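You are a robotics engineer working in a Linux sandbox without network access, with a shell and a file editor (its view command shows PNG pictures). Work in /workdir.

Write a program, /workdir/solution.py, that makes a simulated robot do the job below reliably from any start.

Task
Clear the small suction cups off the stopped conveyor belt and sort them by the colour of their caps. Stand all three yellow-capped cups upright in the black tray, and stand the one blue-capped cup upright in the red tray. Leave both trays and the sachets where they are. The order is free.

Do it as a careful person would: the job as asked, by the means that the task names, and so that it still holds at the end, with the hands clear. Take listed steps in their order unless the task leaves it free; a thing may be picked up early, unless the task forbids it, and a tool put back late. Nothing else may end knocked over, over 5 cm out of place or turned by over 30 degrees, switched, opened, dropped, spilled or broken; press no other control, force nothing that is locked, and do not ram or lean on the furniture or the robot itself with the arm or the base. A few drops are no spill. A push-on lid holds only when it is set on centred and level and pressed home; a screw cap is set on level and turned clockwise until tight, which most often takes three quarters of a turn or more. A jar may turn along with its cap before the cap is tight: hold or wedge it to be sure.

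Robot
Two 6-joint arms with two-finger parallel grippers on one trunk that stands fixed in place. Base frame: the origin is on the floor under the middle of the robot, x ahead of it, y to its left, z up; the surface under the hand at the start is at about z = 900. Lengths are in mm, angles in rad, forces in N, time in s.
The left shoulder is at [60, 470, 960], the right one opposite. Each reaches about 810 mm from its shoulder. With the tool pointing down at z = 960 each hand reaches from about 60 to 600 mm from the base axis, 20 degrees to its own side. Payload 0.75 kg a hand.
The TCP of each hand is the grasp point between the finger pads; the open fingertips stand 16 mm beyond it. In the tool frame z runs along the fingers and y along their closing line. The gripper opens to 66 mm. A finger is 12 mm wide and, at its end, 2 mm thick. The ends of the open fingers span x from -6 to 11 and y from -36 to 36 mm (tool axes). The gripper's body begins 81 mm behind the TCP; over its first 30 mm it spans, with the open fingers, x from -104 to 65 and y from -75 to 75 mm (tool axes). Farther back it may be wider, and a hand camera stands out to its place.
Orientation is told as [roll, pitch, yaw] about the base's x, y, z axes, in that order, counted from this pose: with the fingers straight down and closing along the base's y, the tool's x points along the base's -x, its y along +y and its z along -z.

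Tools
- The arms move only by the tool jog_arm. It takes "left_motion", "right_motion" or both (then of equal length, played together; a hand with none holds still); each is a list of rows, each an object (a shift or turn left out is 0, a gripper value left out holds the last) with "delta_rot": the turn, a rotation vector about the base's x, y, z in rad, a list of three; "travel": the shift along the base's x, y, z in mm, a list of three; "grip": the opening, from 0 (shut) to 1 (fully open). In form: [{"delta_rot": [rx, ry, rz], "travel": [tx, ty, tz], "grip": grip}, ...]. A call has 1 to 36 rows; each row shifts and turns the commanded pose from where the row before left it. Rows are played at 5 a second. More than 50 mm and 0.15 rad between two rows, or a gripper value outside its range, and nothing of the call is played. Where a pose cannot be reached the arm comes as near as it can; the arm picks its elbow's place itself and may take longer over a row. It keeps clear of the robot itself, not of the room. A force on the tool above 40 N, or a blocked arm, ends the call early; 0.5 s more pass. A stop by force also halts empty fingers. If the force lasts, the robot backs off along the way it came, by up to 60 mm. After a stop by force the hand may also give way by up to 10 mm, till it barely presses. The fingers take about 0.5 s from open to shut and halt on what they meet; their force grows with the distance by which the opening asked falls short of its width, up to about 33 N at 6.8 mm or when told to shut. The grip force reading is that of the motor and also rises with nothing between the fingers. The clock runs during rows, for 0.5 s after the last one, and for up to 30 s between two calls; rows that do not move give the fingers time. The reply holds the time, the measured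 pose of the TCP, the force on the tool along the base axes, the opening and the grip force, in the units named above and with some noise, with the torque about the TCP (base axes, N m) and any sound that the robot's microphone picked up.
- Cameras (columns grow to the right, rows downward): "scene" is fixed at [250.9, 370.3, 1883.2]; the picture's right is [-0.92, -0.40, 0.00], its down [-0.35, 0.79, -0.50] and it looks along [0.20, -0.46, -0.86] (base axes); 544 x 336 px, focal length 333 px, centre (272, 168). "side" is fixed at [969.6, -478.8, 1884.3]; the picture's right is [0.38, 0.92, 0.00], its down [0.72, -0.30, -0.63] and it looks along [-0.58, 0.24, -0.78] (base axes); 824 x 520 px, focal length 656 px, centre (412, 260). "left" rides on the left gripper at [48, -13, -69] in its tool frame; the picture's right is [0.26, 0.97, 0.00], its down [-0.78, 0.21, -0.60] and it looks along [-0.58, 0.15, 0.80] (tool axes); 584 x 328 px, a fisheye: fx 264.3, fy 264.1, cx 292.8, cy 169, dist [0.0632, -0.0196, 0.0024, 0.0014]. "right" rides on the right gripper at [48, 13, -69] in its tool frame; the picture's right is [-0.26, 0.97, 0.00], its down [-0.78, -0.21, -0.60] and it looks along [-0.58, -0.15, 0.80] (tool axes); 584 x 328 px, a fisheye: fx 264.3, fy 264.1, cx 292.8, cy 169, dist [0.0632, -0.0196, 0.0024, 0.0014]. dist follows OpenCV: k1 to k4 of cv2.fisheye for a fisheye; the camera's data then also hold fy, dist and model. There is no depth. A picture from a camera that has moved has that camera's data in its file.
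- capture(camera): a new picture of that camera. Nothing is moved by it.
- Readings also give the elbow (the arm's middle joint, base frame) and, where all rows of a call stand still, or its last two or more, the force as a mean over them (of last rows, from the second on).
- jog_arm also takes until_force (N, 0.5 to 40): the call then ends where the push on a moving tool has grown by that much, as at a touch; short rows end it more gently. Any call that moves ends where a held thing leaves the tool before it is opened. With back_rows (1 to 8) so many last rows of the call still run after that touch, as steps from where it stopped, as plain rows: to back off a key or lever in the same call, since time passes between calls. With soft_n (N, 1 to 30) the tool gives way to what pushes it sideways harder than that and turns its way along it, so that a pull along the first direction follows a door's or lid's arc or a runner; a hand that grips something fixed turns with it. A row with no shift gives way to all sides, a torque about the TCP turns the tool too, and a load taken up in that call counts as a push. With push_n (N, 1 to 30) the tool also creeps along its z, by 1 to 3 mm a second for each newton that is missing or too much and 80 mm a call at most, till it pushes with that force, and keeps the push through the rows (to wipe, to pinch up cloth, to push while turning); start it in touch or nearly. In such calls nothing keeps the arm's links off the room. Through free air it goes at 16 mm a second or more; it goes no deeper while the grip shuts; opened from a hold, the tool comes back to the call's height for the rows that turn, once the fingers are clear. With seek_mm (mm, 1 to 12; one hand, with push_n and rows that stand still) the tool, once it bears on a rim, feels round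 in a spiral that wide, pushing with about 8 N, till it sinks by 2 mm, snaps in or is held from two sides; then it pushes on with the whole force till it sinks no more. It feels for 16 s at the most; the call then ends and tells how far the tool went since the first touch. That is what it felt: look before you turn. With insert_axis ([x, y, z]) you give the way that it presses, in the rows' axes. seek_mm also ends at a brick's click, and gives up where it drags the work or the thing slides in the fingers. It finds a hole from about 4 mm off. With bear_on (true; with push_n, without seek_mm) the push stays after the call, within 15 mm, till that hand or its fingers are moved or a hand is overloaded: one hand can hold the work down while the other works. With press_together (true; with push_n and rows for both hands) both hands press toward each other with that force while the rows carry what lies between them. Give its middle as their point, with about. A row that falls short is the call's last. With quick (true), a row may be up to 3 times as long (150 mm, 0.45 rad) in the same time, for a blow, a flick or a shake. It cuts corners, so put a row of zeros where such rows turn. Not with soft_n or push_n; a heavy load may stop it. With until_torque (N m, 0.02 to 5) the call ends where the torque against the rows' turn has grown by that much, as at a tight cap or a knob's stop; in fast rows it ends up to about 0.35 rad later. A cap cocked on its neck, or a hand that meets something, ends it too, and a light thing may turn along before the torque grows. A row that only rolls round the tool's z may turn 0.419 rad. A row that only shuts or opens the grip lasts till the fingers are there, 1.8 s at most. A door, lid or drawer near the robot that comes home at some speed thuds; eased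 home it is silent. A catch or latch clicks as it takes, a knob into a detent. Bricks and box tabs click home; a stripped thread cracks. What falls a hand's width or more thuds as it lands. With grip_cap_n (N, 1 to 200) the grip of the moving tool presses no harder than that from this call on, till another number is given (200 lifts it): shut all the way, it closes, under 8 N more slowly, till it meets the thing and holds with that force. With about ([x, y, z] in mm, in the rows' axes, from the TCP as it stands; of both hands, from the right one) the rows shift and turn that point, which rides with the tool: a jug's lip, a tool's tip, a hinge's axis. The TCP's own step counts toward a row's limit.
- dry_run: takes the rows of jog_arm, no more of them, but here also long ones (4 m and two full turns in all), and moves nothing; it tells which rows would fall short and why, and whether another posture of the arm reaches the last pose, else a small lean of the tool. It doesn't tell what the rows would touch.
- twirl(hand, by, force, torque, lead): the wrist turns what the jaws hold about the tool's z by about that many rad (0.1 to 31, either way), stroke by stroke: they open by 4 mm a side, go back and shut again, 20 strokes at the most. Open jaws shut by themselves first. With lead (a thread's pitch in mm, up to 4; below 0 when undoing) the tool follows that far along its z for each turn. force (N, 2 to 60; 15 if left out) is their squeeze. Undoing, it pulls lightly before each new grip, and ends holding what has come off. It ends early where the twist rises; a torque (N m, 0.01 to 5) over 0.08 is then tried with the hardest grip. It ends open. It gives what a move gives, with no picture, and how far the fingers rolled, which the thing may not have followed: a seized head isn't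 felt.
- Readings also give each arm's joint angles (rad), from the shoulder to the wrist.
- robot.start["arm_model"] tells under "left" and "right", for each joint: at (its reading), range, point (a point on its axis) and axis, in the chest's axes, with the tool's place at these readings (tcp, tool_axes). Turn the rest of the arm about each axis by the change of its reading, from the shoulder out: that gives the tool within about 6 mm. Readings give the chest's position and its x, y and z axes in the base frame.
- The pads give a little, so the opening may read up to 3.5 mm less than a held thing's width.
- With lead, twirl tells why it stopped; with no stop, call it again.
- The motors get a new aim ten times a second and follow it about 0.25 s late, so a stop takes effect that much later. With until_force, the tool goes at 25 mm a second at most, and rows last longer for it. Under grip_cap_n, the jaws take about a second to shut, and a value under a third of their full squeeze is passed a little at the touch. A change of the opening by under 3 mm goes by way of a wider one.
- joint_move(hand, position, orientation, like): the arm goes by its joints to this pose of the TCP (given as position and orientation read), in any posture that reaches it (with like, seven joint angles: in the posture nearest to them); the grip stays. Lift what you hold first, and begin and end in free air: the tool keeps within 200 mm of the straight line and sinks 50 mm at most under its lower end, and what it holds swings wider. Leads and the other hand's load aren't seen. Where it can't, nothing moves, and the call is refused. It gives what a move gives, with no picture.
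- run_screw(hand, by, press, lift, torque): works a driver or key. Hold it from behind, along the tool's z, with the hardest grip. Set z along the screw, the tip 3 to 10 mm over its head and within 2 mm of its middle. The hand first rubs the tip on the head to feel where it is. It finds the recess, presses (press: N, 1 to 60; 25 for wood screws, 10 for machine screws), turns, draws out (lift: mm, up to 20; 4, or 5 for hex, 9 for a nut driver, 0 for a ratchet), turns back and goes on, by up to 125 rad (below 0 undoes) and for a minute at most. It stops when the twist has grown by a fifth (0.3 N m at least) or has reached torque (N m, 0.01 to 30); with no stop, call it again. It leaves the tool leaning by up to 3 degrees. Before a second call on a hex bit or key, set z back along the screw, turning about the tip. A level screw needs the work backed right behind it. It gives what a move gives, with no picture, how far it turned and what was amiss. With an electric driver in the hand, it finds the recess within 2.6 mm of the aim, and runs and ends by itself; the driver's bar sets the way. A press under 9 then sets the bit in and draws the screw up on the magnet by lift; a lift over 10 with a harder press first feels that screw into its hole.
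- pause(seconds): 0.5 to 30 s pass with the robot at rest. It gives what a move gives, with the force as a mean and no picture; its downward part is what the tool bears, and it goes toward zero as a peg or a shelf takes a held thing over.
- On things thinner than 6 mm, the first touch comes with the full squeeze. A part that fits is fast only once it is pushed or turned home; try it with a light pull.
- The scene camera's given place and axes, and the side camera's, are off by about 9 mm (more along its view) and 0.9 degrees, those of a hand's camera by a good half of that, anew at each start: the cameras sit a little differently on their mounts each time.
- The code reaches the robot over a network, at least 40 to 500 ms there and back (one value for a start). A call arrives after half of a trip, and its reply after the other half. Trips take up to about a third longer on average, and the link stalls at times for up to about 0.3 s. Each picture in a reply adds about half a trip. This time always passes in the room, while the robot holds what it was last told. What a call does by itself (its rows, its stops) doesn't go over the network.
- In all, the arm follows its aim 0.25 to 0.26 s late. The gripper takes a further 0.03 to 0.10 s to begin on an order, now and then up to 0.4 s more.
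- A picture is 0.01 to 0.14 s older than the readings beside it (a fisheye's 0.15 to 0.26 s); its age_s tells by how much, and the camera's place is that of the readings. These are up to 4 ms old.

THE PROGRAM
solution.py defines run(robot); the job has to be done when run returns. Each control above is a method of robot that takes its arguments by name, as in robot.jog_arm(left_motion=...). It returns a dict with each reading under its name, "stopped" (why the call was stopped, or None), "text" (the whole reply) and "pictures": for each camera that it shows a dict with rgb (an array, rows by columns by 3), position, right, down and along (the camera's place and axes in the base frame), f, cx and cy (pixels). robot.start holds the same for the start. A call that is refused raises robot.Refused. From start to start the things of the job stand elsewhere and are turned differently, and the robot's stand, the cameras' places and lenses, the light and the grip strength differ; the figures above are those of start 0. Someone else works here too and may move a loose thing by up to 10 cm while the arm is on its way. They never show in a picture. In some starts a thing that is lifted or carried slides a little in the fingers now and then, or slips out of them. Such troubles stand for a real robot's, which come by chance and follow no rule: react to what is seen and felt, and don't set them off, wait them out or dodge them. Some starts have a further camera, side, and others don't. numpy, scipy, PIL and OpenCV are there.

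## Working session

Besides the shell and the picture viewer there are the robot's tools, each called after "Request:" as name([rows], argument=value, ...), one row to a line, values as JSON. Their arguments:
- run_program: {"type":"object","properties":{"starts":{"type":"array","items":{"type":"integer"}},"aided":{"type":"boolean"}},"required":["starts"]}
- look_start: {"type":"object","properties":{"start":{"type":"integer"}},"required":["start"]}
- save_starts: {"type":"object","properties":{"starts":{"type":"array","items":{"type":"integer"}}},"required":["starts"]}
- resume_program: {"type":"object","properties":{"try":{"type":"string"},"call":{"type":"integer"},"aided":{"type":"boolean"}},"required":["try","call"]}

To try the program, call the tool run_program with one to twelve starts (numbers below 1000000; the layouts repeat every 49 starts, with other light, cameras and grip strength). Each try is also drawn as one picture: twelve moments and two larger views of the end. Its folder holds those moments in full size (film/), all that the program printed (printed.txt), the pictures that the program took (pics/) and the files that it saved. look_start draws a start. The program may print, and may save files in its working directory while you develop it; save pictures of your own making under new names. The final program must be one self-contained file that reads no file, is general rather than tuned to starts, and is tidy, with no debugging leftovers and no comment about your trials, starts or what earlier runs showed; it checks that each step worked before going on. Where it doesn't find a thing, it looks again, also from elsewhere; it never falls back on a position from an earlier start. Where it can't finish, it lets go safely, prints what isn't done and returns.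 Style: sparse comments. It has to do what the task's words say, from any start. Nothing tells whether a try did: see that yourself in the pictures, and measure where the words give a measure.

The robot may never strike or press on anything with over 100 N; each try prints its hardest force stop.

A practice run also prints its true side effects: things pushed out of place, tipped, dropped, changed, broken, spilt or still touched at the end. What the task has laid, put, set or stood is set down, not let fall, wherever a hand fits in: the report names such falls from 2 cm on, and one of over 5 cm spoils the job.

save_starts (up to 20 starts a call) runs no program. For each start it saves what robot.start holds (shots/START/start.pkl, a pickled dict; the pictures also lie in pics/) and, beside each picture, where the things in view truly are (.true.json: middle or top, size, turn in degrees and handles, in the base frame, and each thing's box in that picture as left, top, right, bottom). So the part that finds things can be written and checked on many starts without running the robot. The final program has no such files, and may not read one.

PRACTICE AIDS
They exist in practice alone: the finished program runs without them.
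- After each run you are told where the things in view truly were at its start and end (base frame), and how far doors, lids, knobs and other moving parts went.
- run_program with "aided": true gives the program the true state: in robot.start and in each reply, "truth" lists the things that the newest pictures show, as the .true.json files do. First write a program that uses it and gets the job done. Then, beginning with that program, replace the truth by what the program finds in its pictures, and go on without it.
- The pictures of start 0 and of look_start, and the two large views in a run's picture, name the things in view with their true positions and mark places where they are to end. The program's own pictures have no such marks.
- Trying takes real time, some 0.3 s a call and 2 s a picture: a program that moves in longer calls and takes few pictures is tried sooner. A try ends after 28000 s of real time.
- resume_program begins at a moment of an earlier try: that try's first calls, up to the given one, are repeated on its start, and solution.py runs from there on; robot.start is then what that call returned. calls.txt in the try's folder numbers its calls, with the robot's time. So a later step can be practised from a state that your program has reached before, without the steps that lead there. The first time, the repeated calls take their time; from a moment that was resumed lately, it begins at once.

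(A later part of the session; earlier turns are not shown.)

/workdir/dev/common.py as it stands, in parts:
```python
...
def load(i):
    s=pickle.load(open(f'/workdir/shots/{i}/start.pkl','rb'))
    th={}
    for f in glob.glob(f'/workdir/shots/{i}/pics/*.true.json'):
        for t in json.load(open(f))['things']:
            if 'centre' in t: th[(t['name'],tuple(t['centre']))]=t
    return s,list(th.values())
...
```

```bash
cd /workdir; sed -i "s/if dd<30 and 15<P\[h\]\[2\]<33:/if dd<30 and 15<P[h][2]<33 and n in ('yellow','blue-c'):/; s/txt=open(d+'\/printed.txt').read().splitlines()/txt=open((glob.glob(d+'\/notes.txt')+[d+'\/printed.txt'])[0]).read().splitlines()/" dev/ev.py; python3 -W ignore dev/ev.py 010 | cut -c1-170 | grep -v '!  ' 
```

```text
== 010_start1 183 calls; plans ['bl20', 'yr19', 'yr13', 'yl14', 'yr17']
   slide call 17 t 25.8 blue-c [-2. -0. -4.] tilt 4 z 1032.0
   slide call 64 t 76.2 yellow [0. 3. 1.] tilt 1 z 926.0
   slide call 91 t 106.8 yellow [8. 2. 7.] tilt 6 z 1008.0
   slide call 97 t 113.5 yellow [-1.  3.  0.] tilt 4 z 927.0
   slide call 122 t 142.7 yellow [1. 4. 1.] tilt 1 z 999.0
   slide call 133 t 153.2 yellow [ 0. -3. -0.] tilt 2 z 925.0
   slide call 159 t 182.4 yellow [-5.  0. -1.] tilt 2 z 1004.0
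== 010_start11 183 calls; plans ['bl20', 'yr20', 'yr6', 'yl1', 'yr18']
   slide call 91 t 105.5 yellow [-6.  3. -2.] tilt 4 z 1016.0
   slide call 126 t 147.8 yellow [-2. -3.  1.] tilt 1 z 1017.0
   slide call 160 t 187.0 yellow [ 1.  4. -1.] tilt 4 z 994.0
== 010_start2 198 calls; plans ['yr18', 'yr18', 'yr18', 'yl16', 'bl15', 'yl9', 'yl12', 'yr15']
   ! the yellow cup is not where it was
   ! the yellow cup is not where it was
   ! the yellow cup has moved
   moved call 56 t 73.3 yellow [628.  82. 921.] -> [566.  91. 921.] tilt 0 hand left 63 w 49.9
   slide call 178 t 209.1 yellow [-2.  0.  6.] tilt 3 z 988.0
   moved call 190 t 220.3 yellow [ 476. -120.  934.] -> [ 476. -120.  925.] tilt 0 hand right 20 w 41.7
== 010_start22 192 calls; plans ['yr20', 'yr14', 'yr13', 'bl12', 'yl-1', 'yr18']
   ! the right arm was stopped: stopped in row 1 (right hand): the force on the tool passed its limit at 40 N (the readings are from after the stop); the commanded pose i
   ! the cup met something
   STOP call 54 stopped in row 1 (right hand): the force on the tool passed its limit at 40 N (the readings are from after the stop); the commanded pose is now the measur
   moved call 55 t 68.9 yellow [ 567.  -92. 1001.] -> [567. -93. 921.] tilt 0 hand right 90 w 49.9
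   slide call 83 t 101.6 yellow [-2.  0.  2.] tilt 3 z 929.0
   slide call 109 t 133.6 blue-c [-3. -2. -7.] tilt 5 z 1031.0
   moved call 153 t 183.2 yellow [514. -20. 949.] -> [517. -21. 921.] tilt 0 hand left 36 w 50.2
   slide call 175 t 211.7 yellow [-1.  3. -0.] tilt 3 z 966.0
== 010_start29 186 calls; plans ['yr20', 'bl5', 'yr4', 'yl-8', 'yl-9', 'yr18']
   ! the cup met something
   ! the left arm was stopped: stopped in row 1 (left hand): the force on the tool passed its limit at 40 N (the readings are from after the stop); the commanded pose is 
   slide call 60 t 74.9 blue-c [ 1. -1. -3.] tilt 1 z 945.0
   moved call 63 t 77.9 blue-c [586. 165. 944.] -> [585. 165. 926.] tilt 1 hand left 25 w 50.2
   slide call 112 t 138.4 yellow [14.  2. 10.] tilt 4 z 928.0
   STOP call 114 stopped in row 1 (left hand): the force on the tool passed its limit at 40 N (the readings are from after the stop); the commanded pose is now the measur
   moved call 115 t 142.6 yellow [663.  54. 977.] -> [664.  55. 921.] tilt 0 hand left 73 w 49.9
   slide call 131 t 164.9 yellow [2. 3. 2.] tilt 4 z 982.0
   slide call 134 t 169.1 yellow [2. 0. 8.] tilt 2 z 1010.0
   slide call 141 t 177.6 yellow [ 1. -3. -1.] tilt 4 z 922.0
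   slide call 165 t 207.2 yellow [-2.  4. -1.] tilt 4 z 1021.0
== 010_start34 167 calls; plans ['bl18', 'yr18', 'yl8', 'yr20', 'yr-4']
   ! the cup met something
   moved call 27 t 33.2 blue-c [547. 257. 939.] -> [548. 257. 925.] tilt 0 hand left 18 w 49.9
   slide call 54 t 63.6 yellow [-0. -3. -1.] tilt 1 z 940.0
   moved call 57 t 66.3 yellow [ 608. -177.  937.] -> [ 608. -177.  925.] tilt 0 hand right 12 w 42.4
   slide call 87 t 100.0 yellow [ 3. -2. -1.] tilt 3 z 922.0
   slide call 112 t 129.7 yellow [ 5. -3.  3.] tilt 4 z 1004.0
   slide call 151 t 171.9 yellow [ 2. -3. -1.] tilt 2 z 959.0
== 010_start4 176 calls; plans ['bl18', 'yr13', 'yr13', 'yl15', 'yr18']
   slide call 17 t 23.7 blue-c [ 2.  2. -1.] tilt 2 z 1017.0
== 010_start5 210 calls; plans ['yr20', 'yr16', 'yr14', 'yr14', 'bl12', 'yl-3', 'yr15']
   ! the yellow cup is farther out than it seemed
   ! the fingers did not get round the cap
   ! the cup met something
   slide call 17 t 23.3 yellow [-2.  4.  0.] tilt 2 z 989.0
   slide call 85 t 97.7 yellow [-4. -2.  4.] tilt 5 z 1022.0
   moved call 130 t 146.0 blue-c [552. 210. 943.] -> [553. 214. 925.] tilt 0 hand left 22 w 49.6
   slide call 186 t 211.4 yellow [-2.  3.  0.] tilt 2 z 994.0
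== 010_start6 144 calls; plans ['yr21', 'bl19', 'yr7', 'yr4']
   slide call 89 t 138.9 yellow [ 4. -2.  3.] tilt 1 z 1028.0
   slide call 94 t 146.8 yellow [-0.  3.  0.] tilt 3 z 936.0
   slide call 123 t 191.2 yellow [-0.  0. -5.] tilt 4 z 1027.0
   slide call 134 t 206.3 yellow [0. 3. 1.] tilt 3 z 926.0
== 010_start7 177 calls; plans ['yr19', 'yr18', 'bl17', 'yl7', 'yr8']
   slide call 23 t 31.9 yellow [ 2. -2.  2.] tilt 1 z 933.0
   slide call 84 t 100.8 blue-c [ 2. -1.  6.] tilt 1 z 1002.0
   slide call 86 t 104.7 blue-c [ 3. -0.  1.] tilt 3 z 994.0
== 010_start8 212 calls; plans ['yr20', 'yr10', 'br11', 'bl18', 'yr3', 'yr16']
   slide call 22 t 29.4 yellow [ 1. -3. -1.] tilt 3 z 950.0
   slide call 53 t 61.2 yellow [-2. -0. -2.] tilt 3 z 1021.0
   slide call 85 t 94.8 blue-c [ 0.  3. -1.] tilt 5 z 988.0
   slide call 120 t 132.0 blue-c [2. 2. 2.] tilt 1 z 1010.0
   slide call 161 t 175.0 yellow [-3. -3.  1.] tilt 2 z 929.0
   slide call 166 t 178.8 yellow [ 1. -4.  0.] tilt 0 z 921.0
   slide call 199 t 213.6 yellow [ 3. -2.  1.] tilt 1 z 927.0
== 010_start9 149 calls; plans ['yr21', 'bl18', 'yr8', 'yl4', 'yl13']
   ! the left arm was stopped: stopped in row 2 (left hand): the force on the tool passed its limit at 40 N (the readings are from after the stop); the commanded pose is 
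   ! the left arm was stopped: stopped in row 2 (left hand): the force on the tool passed its limit at 40 N (the readings are from after the stop); the commanded pose is 
   ! Traceback (most recent call last):
   ! <run_path>.Interrupted: the left arm was stopped: stopped in row 2 (left hand): the force on the tool passed its limit at 40 N (the readings are from after the stop)
   STOP call 123 stopped in row 2 (left hand): the force on the tool passed its limit at 40 N (the readings are from after the stop); the commanded pose is now the measur
   moved call 124 t 146.5 yellow [ 626.    8. 1021.] -> [625.   8. 921.] tilt 0 hand left 96 w 49.9
   STOP call 142 stopped in row 2 (left hand): the force on the tool passed its limit at 40 N (the readings are from after the stop); the commanded pose is now the measur
   moved call 143 t 172.9 yellow [ 613.   12. 1021.] -> [614.  14. 921.] tilt 0 hand left 97 w 49.9
   STOP call 148 stopped in row 2 (left hand): the force on the tool passed its limit at 40 N (the readings are from after the stop); the commanded pose is now the measur
```

```bash
cd /workdir; cat > dev/fs.py <<'EOF'
import pickle,sys,glob,numpy as np
np.set_printoptions(precision=1,suppress=True,linewidth=200)
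for d in sorted(glob.glob(f'/workdir/runs/{sys.argv[1]}*')):
    L=[e for e in pickle.load(open(d+'/log.pkl','rb')) if e[0]!='capture']
    mx=max((np.linalg.norm(r[h+'_wrist_force']),k,h) for k,(n,kw,r) in enumerate(L) for h in('left','right'))
    print(d[-11:],'max F',np.round(mx[0]),mx[2],np.array(L[mx[1]][2][mx[2]+'_position']))
    for k,(n,kw,r) in enumerate(L):
        if r['stopped']:
            for n,kw,r in L[k-2:k+1]:
                h=list(kw)[0].split('_')[0]; rows=kw[h+'_motion']
                print('   ',r['t'],h,len(rows),np.array(rows[0]['travel']),np.degrees(rows[0].get('delta_rot',[0,0,0])),'at',np.array(r[h+'_position']),'F',r[h+'_wrist_force'],'q',np.degrees(r[h+'_joint angles']).round(),bool(r['stopped']))
            print('   ',r['text'][:260])
EOF
python3 dev/fs.py 010
```

```text
/010_start1 max F 36.0 right [521.2 -19.2 995.4]
010_start11 max F 35.0 left [ 531.1   55.5 1017.2]
/010_start2 max F 36.0 right [478.8  63.5 966.6]
010_start22 max F 37.0 right [ 551.8  -98.9 1030.3]
    65.4 right 3 [-3.4 -2.1 15.8] [0. 0. 0.] at [ 570.9  -88.1 1007.6] F [-20.4, -12.8, -8.6] q [ 32.  48.   0.  30.  17.  78. -36.] False
    66.3 right 1 [-4.4 -2.7  7.8] [0. 0. 0.] at [ 568.6  -89.4 1000. ] F [31.5, 19.0, 6.5] q [ 32.  48.   0.  30.  17.  79. -36.] False
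    67.2 right 1 [-6.7 -4.1 15.4] [0. 0. 0.] at [ 566.5  -90.9 1011.3] F [-2.5, -2.1, 4.0] q [ 32.  47.   0.  32.  17.  78. -35.] True
    t: 67.2
left_position: [228.8, 328.9, 1114.7]
left_orientation: [-0.019, 0.007, -0.698]
left_wrist_force: [0.7, -0.9, 1.7]
left_torque: [0.04, -0.05, 0.04]
left_width: 66.0
left_grasp_force: 0.1
left_joint angles: [0.679, -0.438, 0.0, 1.815, 0.019, 1.772, -0.0
010_start29 max F 38.0 left [ 497.9   74.7 1004.6]
    138.4 left 4 [ 0.  0. 10.] [0. 0. 0.] at [668.3  62.9 943.9] F [-16.1, 14.6, -4.0] q [ 37.  54.   0.  41. -24.  35.  31.] False
    140.1 left 4 [-0.7  0.5 15.4] [0. 0. 0.] at [668.9  63.6 999.4] F [-14.6, 12.6, -7.7] q [ 37.  55.   0.  29. -20.  46.  24.] False
    141.3 left 1 [-3.5  2.7  6. ] [0. 0. 0.] at [665.7  65.5 992.8] F [-8.4, 6.4, -2.7] q [ 37.  54.   0.  32. -20.  45.  24.] True
    t: 141.3
left_position: [665.7, 65.5, 992.8]
left_orientation: [0.016, -0.916, -0.368]
left_wrist_force: [-8.4, 6.4, -2.7]
left_torque: [0.07, -0.06, 0.0]
left_width: 26.9
left_grasp_force: 20.8
left_joint angles: [0.654, 0.935, 0.0, 0.553, -0.344, 0.791, 0.42
010_start34 max F 35.0 left [ 673.2   96.7 1012.3]
/010_start4 max F 33.0 right [450.9   3.1 999.9]
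/010_start5 max F 34.0 right [ 550.4 -130.6 1020.3]
/010_start6 max F 33.0 right [593.8   6.8 961.8]
/010_start7 max F 34.0 right [ 567.3  -27.4 1012.6]
/010_start8 max F 35.0 right [ 637.3  -18.4 1009. ]
/010_start9 max F 38.0 left [ 614.    13.1 1012.6]
    142.0 left 4 [-1.7  1.3 16.6] [0. 0. 0.] at [634.    6.1 990.1] F [-1.2, 1.7, -10.0] q [39. 56.  0. 28.  0. 43.  1.] False
    142.8 left 1 [-5.4  4.4 15. ] [0. 0. 0.] at [ 630.8    8.7 1013.8] F [29.5, -22.9, 2.6] q [39. 53.  0. 29.  0. 44.  1.] False
    144.4 left 10 [-20.  -10.8  -1. ] [-0.1 -0.1 -1.8] at [ 623.1    7.8 1018.7] F [-28.3, 23.2, -9.4] q [39. 50.  0. 33.  0. 43.  0.] True
    t: 144.4
left_position: [623.1, 7.8, 1018.7]
left_orientation: [-0.009, -0.937, -0.675]
left_wrist_force: [-28.3, 23.2, -9.4]
left_torque: [-0.34, -0.27, -0.1]
left_width: 27.0
left_grasp_force: 32.9
left_joint angles: [0.688, 0.88, 0.0, 0.583, 0.0, 0.742, 0.0
    167.8 left 4 [-1.5  1.2 15.7] [0. 0. 0.] at [618.5   9.6 989.8] F [-2.7, 1.8, -8.8] q [39. 55.  0. 28. -0. 50.  0.] False
    168.8 left 1 [-6.3  5.2 15.9] [0. 0. 0.] at [ 614.    13.1 1012.6] F [28.8, -24.6, 3.4] q [39. 52.  0. 30. -0. 50.  0.] False
    170.3 left 9 [-20.3 -12.6  -0.9] [-0.1 -0.1 -1.9] at [ 609.7   13.1 1020.7] F [-26.8, 22.9, -8.5] q [40. 50.  0. 32.  0. 50.  0.] True
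    t: 170.3
left_position: [609.7, 13.1, 1020.7]
left_orientation: [-0.007, -0.854, -0.686]
left_wrist_force: [-26.8, 22.9, -8.5]
left_torque: [-0.17, -0.27, 0.01]
left_width: 26.7
left_grasp_force: 33.0
left_joint angles: [0.693, 0.869, 0.0, 0.557, 0.0, 0.864, 0
    175.5 left 1 [-2.8  2.3  7.5] [0. 0. 0.] at [ 607.1   18.7 1020.4] F [29.2, -23.6, 4.0] q [39. 50.  0. 31. -0. 52.  0.] False
    176.4 left 1 [-3.3  2.8  9.6] [0. 0. 0.] at [ 603.8   21.4 1031. ] F [28.6, -24.1, 4.6] q [39. 48.  0. 32. -0. 53.  0.] False
    177.3 left 11 [-34.1  27.9   7.2] [ 2.7  3.3 -0.1] at [ 597.5   26.9 1035.9] F [-24.7, 20.8, -8.5] q [39. 45.  0. 36. -0. 52.  0.] True
    t: 177.3
left_position: [597.5, 26.9, 1035.9]
left_orientation: [-0.002, -0.81, -0.684]
left_wrist_force: [-24.7, 20.8, -8.5]
left_torque: [0.02, 0.12, -0.01]
left_width: 65.8
left_grasp_force: 0.1
left_joint angles: [0.689, 0.792, 0.0, 0.628, -0.002, 0.913, 0
```

```bash
cd /workdir && cat build.sh && wc -l src/*.py && cat src/10_base.py src/20_fixed.py src/30_hand.py
```

```text
#!/bin/bash
# dev: with notes and recorder; final: stripped
cd /workdir
if [ "$1" = final ]; then cat src/[1-8]*.py | grep -v '#D$' > solution.py
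else cat src/[1-9]*.py > solution.py; [ "$1" = noside ] && echo "HIDE_SIDE = True" >> solution.py; fi
python3 -m py_compile solution.py && wc -l solution.py
  126 src/10_base.py
  120 src/20_fixed.py
  138 src/30_hand.py
  130 src/40_arm.py
  130 src/50_plan.py
  247 src/60_job.py
   45 src/99_dev.py
  936 total
"""Sort the suction cups on the belt into two trays by the colour of their caps."""
from dataclasses import dataclass, replace

import cv2
import numpy as np
from scipy.optimize import least_squares
from scipy.spatial.transform import Rotation

UP = np.array([0.0, 0.0, 1.0])
DOWNWARD = np.diag([-1.0, 1.0, -1.0])
HANDS = ("left", "right")
COUNT = {"yellow": 3, "blue": 1}
TRAY_OF = {"yellow": "black", "blue": "red"}

BELT_Z = 900.0
AREA = ((330.0, 770.0), (-640.0, 640.0))
TRAY_SIZE = {"black": (170.0, 240.0), "red": (140.0, 200.0)}
RIM_HEIGHT, RIM_WIDTH, TRAY_FLOOR = 28.0, 8.0, 4.0
CUP_HEIGHT, SKIRT_RADIUS, CAP_RADIUS, CAP_MIDDLE = 43.0, 18.0, 14.0, 21.0
CAP_SHAPE = [(13.0, -9.5), (14.1, -8.0), (14.1, 6.5), (13.2, 8.0), (7.5, 9.0)]
CUP_STEPS = [(SKIRT_RADIUS, 8.0), (CAP_RADIUS, 30.0), (7.0, CUP_HEIGHT)]

UPPER_ARM, FOREARM, HAND_LENGTH, REACH = 306.0, 300.0, 200.0, 590.0
FULL_WIDTH, PICK_WIDTH, RELEASE_WIDTH = 66.0, 50.0, 42.0
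HOLD = np.array([1.5, 0.0, 6.0])  # the middle of a held cup in the tool frame
LEANS = np.radians(np.arange(10, 56, 5))
TURNS = np.radians(np.arange(-75, 76, 15))


def unit(v):
    return v / np.linalg.norm(v, axis=-1, keepdims=True)


def dist(a, b):
    return float(np.linalg.norm(np.asarray(a)[:2] - np.asarray(b)[:2]))


def turn(rotvec):
    return Rotation.from_rotvec(rotvec).as_matrix()


def turn2(angle):
    c, s = np.cos(angle), np.sin(angle)
    return np.array([[c, -s], [s, c]])


def lifted(xy, z):
    xy = np.asarray(xy, float)[..., :2]
    return np.concatenate([xy, np.broadcast_to(z, xy.shape[:-1])[..., None]], -1)


def balanced(rgb):
    """Take out the colour cast: most of the room is grey."""
    rgb = np.float32(rgb)
    pixels = rgb[::3, ::3].reshape(-1, 3)
    level = pixels.mean(axis=1)
    pixels = pixels[(level > 30) & (level < 235)]
    if len(pixels) < 100:
        return rgb
    cast = np.median(pixels / pixels.mean(axis=1, keepdims=True), axis=0)
    return rgb / np.clip(cast, 0.8, 1.25)


class View:
    """A picture with its camera; axes holds right, down and along as rows."""

    def __init__(self, picture):
        self.rgb = balanced(picture["rgb"])
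        self.position = np.array(picture["position"], float)
        axes = np.array([picture[k] for k in ("right", "down", "along")], float)
        u, _, vt = np.linalg.svd(axes)
        self.axes = u @ vt
        self.focal = np.array([picture["f"], picture.get("fy", picture["f"])], float)
        self.centre = np.array([picture["cx"], picture["cy"]], float) - 0.5
        self.fisheye = np.array(picture["dist"], float) if picture.get("model") == "fisheye" else None

    def _bend(self, angle):
        return angle * np.polyval(np.r_[self.fisheye[::-1], 1.0], angle * angle)

    def project(self, points):
        c = (points - self.position) @ self.axes.T
        if self.fisheye is None:
            return self.centre + self.focal * c[..., :2] / np.maximum(c[..., 2:], 1e-3)
        r = np.linalg.norm(c[..., :2], axis=-1, keepdims=True) + 1e-9
        angle = np.minimum(np.arctan2(r, c[..., 2:]), 1.6)
        return self.centre + self.focal * c[..., :2] * self._bend(angle) / r

    def rays(self, pixels):
        m = (np.asarray(pixels, float) - self.centre) / self.focal
        if self.fisheye is None:
            return unit(lifted(m, 1.0)) @ self.axes
        r = np.linalg.norm(m, axis=-1, keepdims=True) + 1e-9
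        table = np.linspace(0, 1.6, 400)
        angle = np.interp(r, self._bend(table), table)
        return np.concatenate([m / r * np.sin(angle), np.cos(angle)], -1) @ self.axes

    def on_plane(self, pixels, z):
        rays = self.rays(pixels)
        return self.position + rays * (z - self.position[2]) / np.minimum(rays[..., 2:], -1e-3)

    def sample(self, image, points):
        return sample(image, self.project(points))


def sample(image, pixels):
    grid = np.float32(pixels).reshape(-1, pixels.shape[-2], 2)
    values = cv2.remap(np.float32(image), grid, None, cv2.INTER_LINEAR, borderValue=0)
    return values.reshape(pixels.shape[:-1] + image.shape[2:])


def colour_map(rgb, colour):
    """How much of each pixel has that colour, from 0 to 1."""
    r, g, b = np.moveaxis(cv2.GaussianBlur(np.float32(rgb), (0, 0), 0.6), -1, 0)
    if colour == "yellow":
        value = (np.minimum(1.25 * r, g) - b - 3 * np.maximum(r - 1.1 * g, 0)) / (g + 12)
    elif colour == "blue":
        value = (np.minimum(b, 4 * (b - g) + r) - r) / (b + 12) - 0.1
    else:
        value = (r - np.maximum(g, b)) / (r + 12) + 0.1
    return np.clip((value - 0.25) / 0.3, 0, 1)


def log_brightness(rgb):
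    return np.log(np.float32(rgb).mean(axis=2) + 10)


@dataclass
class Tray:
    colour: str
    xy: np.ndarray
    yaw: float
    score: float = 0.0

    def local(self, points):
        return (np.asarray(points)[..., :2] - self.xy) @ turn2(self.yaw)

    def depth(self, points):
        """How far points lie inside the outer edge of the rim; negative outside."""
        over = np.abs(self.local(points)) - np.array(TRAY_SIZE[self.colour]) / 2
        return -np.linalg.norm(np.maximum(over, 0), axis=-1) - np.minimum(over.max(axis=-1), 0)


def plane_grid(area, step, z):
    xs, ys = (np.arange(lo, hi, step) for lo, hi in area)
    return lifted(np.stack(np.meshgrid(xs, ys), -1), z)


def find_caps(view, colour):
    """Places of cap-sized patches of a colour, the most cap-like first."""
    step = 2.0
    grid = plane_grid(AREA, step, BELT_Z + CAP_MIDDLE - 2)
    flat = view.sample(colour_map(view.rgb, colour), grid)
    tint = view.sample(view.rgb, grid)
    found = []
    for _ in range(8):
        smooth = cv2.GaussianBlur(flat, (0, 0), 9 / step)
        _, peak, _, (col, row) = cv2.minMaxLoc(smooth)
        if peak < 0.3:
            break
        spot = grid[row, col]
        ray = unit(spot - view.position)
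        half_length = min(9 * np.hypot(*ray[:2]) / -ray[2], 20)
        for _ in range(3):
            offset = grid[..., :2] - spot[:2]
            along = np.clip(offset @ unit(ray[:2]), -half_length, half_length)
            apart = np.linalg.norm(offset - along[..., None] * unit(ray[:2]), axis=-1)
            weight = flat * (apart < CAP_RADIUS + 6)
            spot = (grid * weight[..., None]).sum(axis=(0, 1)) / weight.sum()
        share = weight.sum() * step ** 2 / (np.pi * CAP_RADIUS ** 2 + 4 * CAP_RADIUS * half_length)
        spill = flat[(apart > CAP_RADIUS + 6) & (apart < CAP_RADIUS + 14)].mean()
        flat[apart < CAP_RADIUS + 7] = 0
        red, green, _ = np.tensordot(weight, tint, 2)
        if share > 0.25 and spill < 0.3 and red < green * (0.96 + 0.15 * share):
            found.append((spot[:2], share))
    return sorted(found, key=lambda item: -item[1])


def edge_field(flat, step):
    """Edge direction as a complex number of doubled angle, near 1 in size on a clear edge."""
    smooth = cv2.GaussianBlur(flat, (0, 0), 1.5 / step)
    gradient = (cv2.Sobel(smooth, cv2.CV_32F, 1, 0) + 1j * cv2.Sobel(smooth, cv2.CV_32F, 0, 1)) / (8 * step)
    return gradient ** 2 / (np.abs(gradient) ** 2 + 0.01 ** 2)


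def rim_kernel(size, yaw, step):
    """The band of a tray's rim, its normals' doubled angle, and the face that it encloses."""
    corner, reach = 20.0, np.ceil((np.hypot(*size) / 2 + 20) / step) * step
    local = plane_grid(((-reach, reach + step / 2),) * 2, step, 0)[..., :2] @ turn2(yaw)
    over = np.abs(local) - np.array(size) / 2 + corner
    outside = np.linalg.norm(np.maximum(over, 0), axis=-1) + np.minimum(over.max(axis=-1), 0) - corner
    normal = np.where(over.max(axis=-1, keepdims=True) > 0, np.maximum(over, 0),
                      over == over.max(axis=-1, keepdims=True)) * np.sign(local)
    band = np.clip((RIM_WIDTH / 2 + 2 - np.abs(outside + RIM_WIDTH / 2)) / step + 0.5, 0, 1)
    face = np.clip(0.5 - outside / step, 0, 1)
    return band / band.sum(), np.exp(2j * (np.arctan2(normal[..., 1], normal[..., 0]) + yaw)), face


def correlate(image, kernel):
    return cv2.filter2D(np.float32(image), -1, np.float32(kernel), borderType=cv2.BORDER_CONSTANT)


def match_tray(view, layers, colour, area, yaws, step):
    """The best match of a tray whose middle lies in the area; its outline shows at the rim and at the foot."""
    wide = [(lo - 140, hi + 140) for lo, hi in area]
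    field = valid = red = 0
    for z in (BELT_Z - 2, BELT_Z + RIM_HEIGHT):
        places = plane_grid(wide, step, z)
        flat, seen, reds = cv2.split(view.sample(layers, places))
        seen = cv2.erode(np.float32(seen > 0.99), np.ones((3, 3))) / 2
        field, valid, red = field + edge_field(flat, step) * seen, valid + seen, red + reds * seen
    towards = view.position - lifted(np.mean(area, axis=1), BELT_Z)
    parallax = np.clip(towards[:2] / towards[2] * RIM_HEIGHT, -45, 45)
    inner = (slice(int(140 / step), -int(140 / step)),) * 2
    best = None
    for yaw in yaws:
        band, normal, face = rim_kernel(TRAY_SIZE[colour], yaw, step)
        edges = correlate(field.real, band * normal.real) + correlate(field.imag, band * normal.imag)
        edges /= 0.3 + 0.7 * correlate(valid, band)
        redness = correlate(red, face / face.sum()) / (correlate(valid, face / face.sum()) + 0.03)
        if colour == "red":
            score = redness ** 2 * (0.6 + edges) / 1.6
        else:
            foot = cv2.warpAffine(face, np.c_[np.eye(2), parallax / step], face.shape)
            floor, walls = (correlate(flat * seen, part) / (correlate(seen, part) + 1e-3)
                            for part in (face * foot, np.abs(face - foot)))
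            score = edges * (1 + 0.2 * np.tanh((floor - walls) / 0.3)) - redness
        _, peak, _, (col, row) = cv2.minMaxLoc(score[inner])
        if best is None or peak > best.score:
            best = Tray(colour, places[inner][row, col, :2], yaw, peak)
    return best


def find_tray(view, visible, colour, near=None, within=130):
    """Find a tray in the visible part of a picture: anywhere, or near where it last stood."""
    for other in COUNT:
        visible = visible & (cv2.dilate(colour_map(view.rgb, other), np.ones((3, 3))) < 0.5)
    layers = np.dstack([log_brightness(view.rgb), visible, colour_map(view.rgb, "red")])
    if near is None:
        area, yaws = [(lo + 60, hi - 60) for lo, hi in AREA], np.radians(np.arange(0, 180, 6))
        near = match_tray(view, layers, colour, area, yaws, 4.0)
    elif within > 40:
        area, yaws = [(c - within, c + within) for c in near.xy], near.yaw + np.radians(np.arange(-30, 31, 6))
        near = match_tray(view, layers, colour, area, yaws, 4.0)
    within = min(within, 40)
    area, yaws = [(c - within, c + within) for c in near.xy], near.yaw + np.radians(np.arange(-4, 5, 2))
    return match_tray(view, layers, colour, area, yaws, 2.0)


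def read_pose(reading, hand):
    axes = Rotation.from_euler("xyz", reading[hand + "_orientation"]).as_matrix() @ DOWNWARD
    return np.array(reading[hand + "_position"], float), axes


def finger_outline(width):
    """Points on the outline of both fingers' ends in the tool frame, and points just inside it."""
    t = np.linspace(0.1, 0.9, 12)[:, None]
    edge, inside = [], []
    for side in (-1, 1):
        back, front = (np.array([x, side * width / 2, 15.5]) for x in (-0.75, 8.85))
        for start, span, inward in ((back, [-14.8, 4 * side, -40], [1, 0, 0]),
                                    (back, front - back, [0, 0, -1]),
                                    (front + [0, 2 * side, 0], [8, 18 * side, -40], [-1, 0, 0])):
            edge.append(start + t * span)
            inside.append(edge[-1] + inward)
    return np.array(edge), np.array(inside)


def tool_view(picture, pose):
    """A hand camera's picture, with the camera where it is said to be in the tool frame."""
    view = View(picture)
    view.position = (view.position - pose[0]) @ pose[1]
    view.axes = view.axes @ pose[1]
    return view


def fit_mount(views, width):
    """Where the hand camera really sits in the tool frame, from the dark fingers in its pictures."""
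    view = views[0]
    edge, inside = finger_outline(width)
    pixels = view.project(edge)
    tangent = unit(np.gradient(pixels, axis=1))
    normal = tangent[..., ::-1] * [1, -1]
    normal *= -np.sign(((view.project(inside) - pixels) * normal).sum(axis=-1, keepdims=True))
    edge, normal = edge.reshape(-1, 3), normal.reshape(-1, 2)
    images = [log_brightness(v.rgb) for v in views]

    def contrast(shifts, blur, reach):
        pixels = view.project(edge - shifts[:, None])
        rises = [sample(image, pixels + reach * normal) - sample(image, pixels - reach * normal)
                 for image in (cv2.GaussianBlur(image, (0, 0), blur) for image in images)]
        return np.tanh(np.array(rises) / 0.8).mean(axis=(0, 2))

    shift = np.zeros(3)
    for step, count, blur, reach in ((1.5, 10, 2.0, 4.0), (0.5, 5, 1.0, 2.0), (0.2, 4, 0.8, 1.5)):
        steps = np.arange(-count, count + 1) * step
        shifts = shift + (np.stack(np.meshgrid(steps, steps, 1.5 * steps), -1).reshape(-1, 3)) @ view.axes
        scores = contrast(shifts, blur, reach)
        shift = shifts[np.argmax(scores)]
    return view.position + shift, scores.max()


def circle(count):
    angles = np.linspace(0, 2 * np.pi, count, endpoint=False)
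    return np.c_[np.cos(angles), np.sin(angles)]


def solid(profile, centre, axis):
    """Points on the rings of a turned shape, given as radii and heights over the cup's middle."""
    first = unit(np.cross(axis, [0.36, 0.48, 0.8]))
    ring = circle(32) @ np.array([first, np.cross(axis, first)])
    return np.vstack([centre + radius * ring + height * axis for radius, height in profile])


def outside(pixels, shape):
    """How far pixels lie outside the convex hull of a shape's pixels; negative inside."""
    directions = circle(180).T
    return (pixels @ directions - (shape @ directions).max(axis=0)).max(axis=1)


def outline(shape, count=60):
    """Evenly spaced points round the convex hull of a shape's pixels, with their outward normals."""
    hull = cv2.convexHull(np.float32(shape))[:, 0].astype(float)
    hull = np.vstack([hull, hull[:1]])
    way = np.r_[0, np.cumsum(np.linalg.norm(np.diff(hull, axis=0), axis=1))]
    places = np.linspace(0, way[-1], count, endpoint=False)
    points = np.c_[np.interp(places, way, hull[:, 0]), np.interp(places, way, hull[:, 1])]
    normals = unit(np.roll(points, -1, 0) - np.roll(points, 1, 0))[:, ::-1] * [1, -1]
    return points, normals * np.sign((normals * (points - points.mean(axis=0))).sum())


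def chroma(rgb, colour):
    r, g, b = np.moveaxis(cv2.GaussianBlur(rgb, (0, 0), 0.7), -1, 0)
    return np.maximum(np.minimum(1.25 * r, g) - b if colour == "yellow" else b - r, 0)


def colour_edges(image, shape, share):
    """Where the colour ends near a shape's outline, sought within that share of the shape's radius."""
    points, normals = outline(shape)
    reach = max(share * np.linalg.norm(points - points.mean(axis=0), axis=1).mean(), 2.0)
    offsets = np.arange(-reach, reach, 0.33)
    places = points[:, None] + offsets[:, None] * normals[:, None]
    inner, outer = (sample(image, places + k * normals[:, None]) for k in (-1.5, 1.5))
    beyond = sample(image, places + 3.5 * normals[:, None])
    in_picture = sample(np.ones_like(image), places + 3.5 * normals[:, None]) > 0.99
    drop = (inner - outer) * in_picture * (beyond < 0.45 * inner)
    best = np.argmax(drop, axis=1)
    rows = np.arange(len(points))
    return places[rows, best][drop[rows, best] > 12]


def fit_cap(view, colour, centre, axis=UP, free_axis=False):
    """Fit the cap's outline, starting from a guess; gives the middle, the axis and the share that matches."""
    image = chroma(view.rgb, colour)
    state = np.r_[centre, np.zeros(3 * free_axis)]

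    def tilted(x):
        return unit(axis + x[3:] / 50) if free_axis else axis

    def shape(x):
        return view.project(solid(CAP_SHAPE, x[:3], tilted(x)))

    def misfit(x):
        return np.r_[outside(edges, shape(x)), x[3:] / 10]

    for share in (0.6, 0.3, 0.12):
        edges = colour_edges(image, shape(state), share)
        if len(edges) < 12:
            return centre, axis, 0.0
        state = least_squares(misfit, state, loss="cauchy", f_scale=6 * share, xtol=1e-4, max_nfev=20).x
    slack = 0.7 + 0.012 * np.ptp(edges, axis=0).max()
    return state[:3], tilted(state), np.sum(np.abs(outside(edges, shape(state))) < slack) / 60


def cap_guesses(view, colour):
    """Rough middles of the caps in a close picture, from the direction and size of their patches."""
    mask = cv2.morphologyEx(np.uint8(colour_map(view.rgb, colour) > 0.3), cv2.MORPH_OPEN, np.ones((3, 3)))
    guesses = []
    for contour in cv2.findContours(mask, cv2.RETR_EXTERNAL, cv2.CHAIN_APPROX_NONE)[0]:
        if cv2.contourArea(contour) > 60:
            rays = view.rays(outline(contour[:, 0])[0])
            middle = unit(rays.mean(axis=0))
            away = (CAP_RADIUS - 0.5) / np.linalg.norm(rays - middle, axis=1).mean()
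            guesses.append(view.position + away * middle)
    return guesses
```

```bash
cd /workdir && cat src/40_arm.py src/50_plan.py
```

```text
class Interrupted(Exception):
    """A step did not go as planned; the scene has to be looked at afresh."""


def tool_axes(heading, lean):
    """Fingers down and leaning toward the heading, with their closing line level."""
    heading, lean = np.broadcast_arrays(heading, lean)
    turns = Rotation.from_euler("ZY", np.c_[heading.ravel(), -lean.ravel()]).as_matrix()
    return turns.reshape(heading.shape + (3, 3)) @ DOWNWARD


class Link:
    """The robot with its newest readings."""

    def __init__(self, robot):
        self.robot, self.reading = robot, robot.start

    def jog(self, hand, rows):
        self.reading = self.robot.jog_arm(**{hand + "_motion": rows})
        return self.reading["stopped"]

    def picture(self, camera):
        return self.robot.capture(camera=camera)["pictures"][camera]


class Arm:
    def __init__(self, link, hand):
        self.link, self.hand = link, hand
        start = link.reading
        self.shoulder = start["chest position"] + start["arm_model"][hand]["point"][1] @ np.array(start["chest axes"])
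        self.side = np.sign(self.shoulder[1])
        self.open_views = [tool_view(start["pictures"][hand], self.pose)]
        self.mount = self.open_views[0].position
        self.parked = False

    @property
    def pose(self):
        return read_pose(self.link.reading, self.hand)

    @property
    def position(self):
        return self.pose[0]

    @property
    def width(self):
        return self.link.reading[self.hand + "_width"]

    def local(self, point):
        position, axes = self.pose
        return (point - position) @ axes

    def within_reach(self, position, axes):
        """The position, drawn in toward the shoulder if the wrist would be too far out."""
        wrist = position - HAND_LENGTH * axes[:, 2] - self.shoulder
        excess = np.hypot(*wrist[:2]) - np.sqrt((REACH + 6) ** 2 - wrist[2] ** 2)
        return position - max(excess, 0) * lifted(unit(wrist[:2]), 0.0)

    def strain(self, position, axes):
        """A cost for poses near the end of the reach or with an awkward wrist."""
        wrist = position - HAND_LENGTH * axes[..., 2] - self.shoulder
        span = np.linalg.norm(wrist, axis=-1)
        bend = np.arccos(np.clip((span ** 2 + FOREARM ** 2 - UPPER_ARM ** 2) / (2 * span * FOREARM), -1, 1))
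        slope = (np.arcsin(wrist[..., 2] / span) - bend)[..., None]
        outward = lifted(unit(wrist[..., :2]), 0.0)
        under = (axes[..., 2] * (np.sin(slope) * outward - np.cos(slope) * UP)).sum(axis=-1)
        aside = (axes[..., 2] * np.cross(UP, outward)).sum(axis=-1)
        roll = np.degrees(np.abs(np.arctan2(aside, under - 0.08)))
        return (0.05 * np.maximum(span - 550, 0) + 10 * np.maximum(span - REACH, 0)
                + 0.03 * roll + np.maximum(roll - 55, 0))

    def shift(self, travel, rotation=np.zeros(3), step=35.0, rest=0, width=None):
        count = int(np.ceil(max(np.linalg.norm(travel) / step, np.linalg.norm(rotation) / 0.13, 1)))
        row = {"travel": (travel / count).tolist(), "delta_rot": (rotation / count).tolist()}
        if width is not None:
            row["grip"] = width / FULL_WIDTH
        rows = [row] * count + [{"travel": [0, 0, 0]}] * rest
        self.parked = False
        for first in range(0, len(rows), 36):
            stopped = self.link.jog(self.hand, rows[first:first + 36])
            note("   ", self.hand, self.link.reading["t"], "by", travel, "at", self.position, "w", self.width, stopped)  #D
            if stopped:
                raise Interrupted(f"the {self.hand} arm was stopped: {stopped}")

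    def move(self, position, axes=None, **options):
        """The soft joints leave the tool off its command, so each move is reckoned from the reading."""
        now, axes_now = self.pose
        axes = axes_now if axes is None else axes
        rotation = Rotation.from_matrix(axes @ axes_now.T).as_rotvec()
        self.shift(self.within_reach(position, axes) - now, rotation, **options)

    def rise(self, z, **options):
        for _ in range(3):
            if self.position[2] > z - 5:
                return
            self.move(lifted(self.position, z), **options)

    def grip(self, width):
        self.shift(np.zeros(3), width=width, rest=1)

    def park(self):
        if not self.parked:
            self.rise(BELT_Z + 130)
            heading = -0.7 * self.side
            place = lifted(self.shoulder[:2] + turn2(heading) @ [220, 0], BELT_Z + 210)
            self.move(place, tool_axes(heading, 0.0), step=45, width=FULL_WIDTH)
            self.parked = True

    def look(self):
        picture = self.link.picture(self.hand)
        if self.width > FULL_WIDTH - 1 and len(self.open_views) < 3:
            self.open_views.append(tool_view(picture, self.pose))
            mount, score = fit_mount(self.open_views, FULL_WIDTH)
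            note("mount", self.hand, mount, score)  #D
            if score > 0.35:
                self.mount = mount
        view = View(picture)
        position, axes = self.pose
        view.position = position + axes @ self.mount
        return view

    def balls(self):
        """Balls that cover the arm, as middles and radii."""
        position, axes = self.pose
        elbow = np.array(self.link.reading[self.hand + "_elbow"], float)
        wrist = position - HAND_LENGTH * axes[:, 2]
        joints = [self.shoulder - 60 * UP, self.shoulder, elbow, wrist, position - 110 * axes[:, 2], position]
        chain = np.c_[joints, [75, 60, 55, 50, 95, 35]]
        return np.vstack([np.linspace(a, b, 8) for a, b in zip(chain, chain[1:])])


@dataclass(eq=False)
class Cup:
    colour: str
    xy: np.ndarray


@dataclass
class Transfer:
    score: float
    cup: Cup
    arm: Arm
    lean: int
    axes: np.ndarray
    relay: np.ndarray = None


def hand_balls(side, width):
    """The low parts of a hand as balls in the tool frame: camera, finger rail and fingers."""
    balls = [(53, -14 * side, -76, 16)] + [(26, y, -86, 13) for y in range(-62, 63, 31)]
    for back in range(0, 64, 7):
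        for x in (-1 - 0.37 * back, 9 + 0.25 * back):
            for y in (width / 2, width / 2 + min(2 + 0.4 * back, 24)):
                balls += [(x, y, 15.5 - back, 0), (x, -y, 15.5 - back, 0)]
    return np.array(balls, float)


def gap(beside, above):
    return np.hypot(np.maximum(beside, 0), np.maximum(above, 0)) + np.minimum(np.maximum(beside, above), 0)


class Layout:
    """Where the cups and trays stand, and how a hand fits between them."""

    def __init__(self, cups, trays):
        self.cups, self.trays = cups, trays

    def floor(self, xy):
        inside = np.max([tray.depth(xy) for tray in self.trays.values()], axis=0) > 0
        return BELT_Z + TRAY_FLOOR * inside

    def is_sorted(self, cup):
        return self.trays[TRAY_OF[cup.colour]].depth(cup.xy) > RIM_WIDTH

    def clearance(self, points, radii, cup):
        """The least gap between balls and everything but that cup; a rim's place is less sure than a cup's."""
        gaps = []
        for other in self.cups:
            if other is not cup:
                apart = np.linalg.norm(points[..., :2] - other.xy, axis=-1)
                above = points[..., 2] - self.floor(other.xy)
                gaps += [gap(apart - radius, above - top) for radius, top in CUP_STEPS]
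        for tray in self.trays.values():
            beside = np.abs(tray.depth(points) - RIM_WIDTH / 2) - RIM_WIDTH / 2
            gaps.append(gap(0.6 * beside, points[..., 2] - BELT_Z - RIM_HEIGHT))
        return (np.min(gaps, axis=0) - radii).min(axis=-1)

    def postures(self, arm, cup, spots, picking):
        """For each spot and lean, the score and the tool axes of the best heading."""
        radial = np.arctan2(*(spots - arm.shoulder[:2]).T[::-1])
        axes = tool_axes(radial[:, None, None] + TURNS, LEANS[:, None])
        middles = lifted(spots, self.floor(spots) + CAP_MIDDLE)
        tcp = middles[:, None, None] - axes @ HOLD
        strain = arm.strain(tcp, axes) + 2 * np.abs(TURNS) + 4 * np.abs(LEANS[:, None] - 0.45)
        fit = strain < 40
        balls = hand_balls(arm.side, PICK_WIDTH if picking else RELEASE_WIDTH)
        if picking:
            balls = np.vstack([balls - [0, 0, back, 0] for back in (0, 16, 32)])
        points = tcp[fit][:, None] + balls[:, :3] @ axes[fit].swapaxes(1, 2)
        room = np.minimum(self.clearance(points, balls[:, 3], cup), points[:, 0, 2] - balls[0, 3] - BELT_Z)
        scores = np.full(fit.shape, -99.0)
        scores[fit] = np.minimum(room, 20) - strain[fit]
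        scores = np.minimum(scores, self.clearance(solid([(SKIRT_RADIUS, -18)], np.zeros(3), UP) + middles[:, None],
                                                   0, cup)[:, None, None] + (99 if picking else 0))
        best = scores.argmax(axis=-1)[..., None]
        return np.take_along_axis(scores, best, 2)[..., 0], np.take_along_axis(axes, best[..., None, None], 2)[:, :, 0]

    def tray_spots(self, arm, cup):
        """Spots in the cup's tray, and a cost for each: a row along its middle is filled from the far end."""
        tray = self.trays[TRAY_OF[cup.colour]]
        spots = tray.xy + plane_grid(((-24, 25), (-54, 55)), 6, 0)[::3, ::4, :2].reshape(-1, 2) @ turn2(-tray.yaw)
        local = tray.local(spots)
        far = np.sign(tray.local(arm.shoulder)[1] + 1e-6) * -54
        row = [0.0] if COUNT[cup.colour] == 1 else [far, 0.0, -far]
        taken = [tray.local(c.xy)[1] for c in self.cups if c is not cup and tray.depth(c.xy) > 0]
        row = [y for y in row if all(abs(y - t) > 30 for t in taken)] or row
        costs = [0.12 * np.hypot(local[:, 0], local[:, 1] - y) + 2 * (y == 0 and len(row) > 2) + k for k, y in enumerate(row)]
        return spots, np.min(costs, axis=0)

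    def drops(self, arm, cup):
        """For each lean, the best way to stand the cup in its tray: scores, spots and tool axes."""
        spots, costs = self.tray_spots(arm, cup)
        scores, axes = self.postures(arm, cup, spots, False)
        best = np.argmax(scores - costs[:, None], axis=0)
        leans = np.arange(len(LEANS))
        return scores[best, leans] - costs[best] / 2, spots[best], axes[best, leans]

    def belt_spots(self):
        """Spots on the belt between the two trays."""
        first, second = (tray.xy for tray in self.trays.values())
        across = turn2(np.pi / 2) @ unit(second - first)
        spots = np.array([first + share * (second - first) + aside * across
                          for share in np.linspace(0.2, 0.8, 13) for aside in np.linspace(-70, 70, 7)])
        return spots[np.max([tray.depth(spots) for tray in self.trays.values()], axis=0) < -30]

    def plan(self, arms, cups):
        """The best next transfer: straight into a tray, or else to a spot from where that can be done."""
        def both(first, second):
            return np.minimum(first, second) + 0.05 * np.maximum(first, second)

        options = []
        picks = {(cup, arm): self.postures(arm, cup, cup.xy[None], True) for cup in cups for arm in arms}
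        drops = {(cup, arm): self.drops(arm, cup)[0] for cup in cups for arm in arms}
        for (cup, arm), (scores, axes) in picks.items():
            total = both(scores[0], drops[cup, arm])
            lean = int(np.argmax(total))
            options.append(Transfer(total[lean], cup, arm, lean, axes[0, lean]))
        if max(option.score for option in options) < 5:
            spots = self.belt_spots()
            for cup in cups:
                onward = np.max([both(self.postures(arm, cup, spots, True)[0], drops[cup, arm]).max(axis=1)
                                 for arm in arms if drops[cup, arm].max() > -20] + [np.full(len(spots), -99)], axis=0)
                for arm in arms:
                    scores, axes = picks[cup, arm]
                    total = both(both(scores, self.postures(arm, cup, spots, False)[0]), onward[:, None])
                    if total.size:
                        spot, lean = np.unravel_index(np.argmax(total), total.shape)
                        options.append(Transfer(total[spot, lean] - 4, cup, arm, lean, axes[0, lean], spots[spot]))
        return max(options, key=lambda option: option.score)
```

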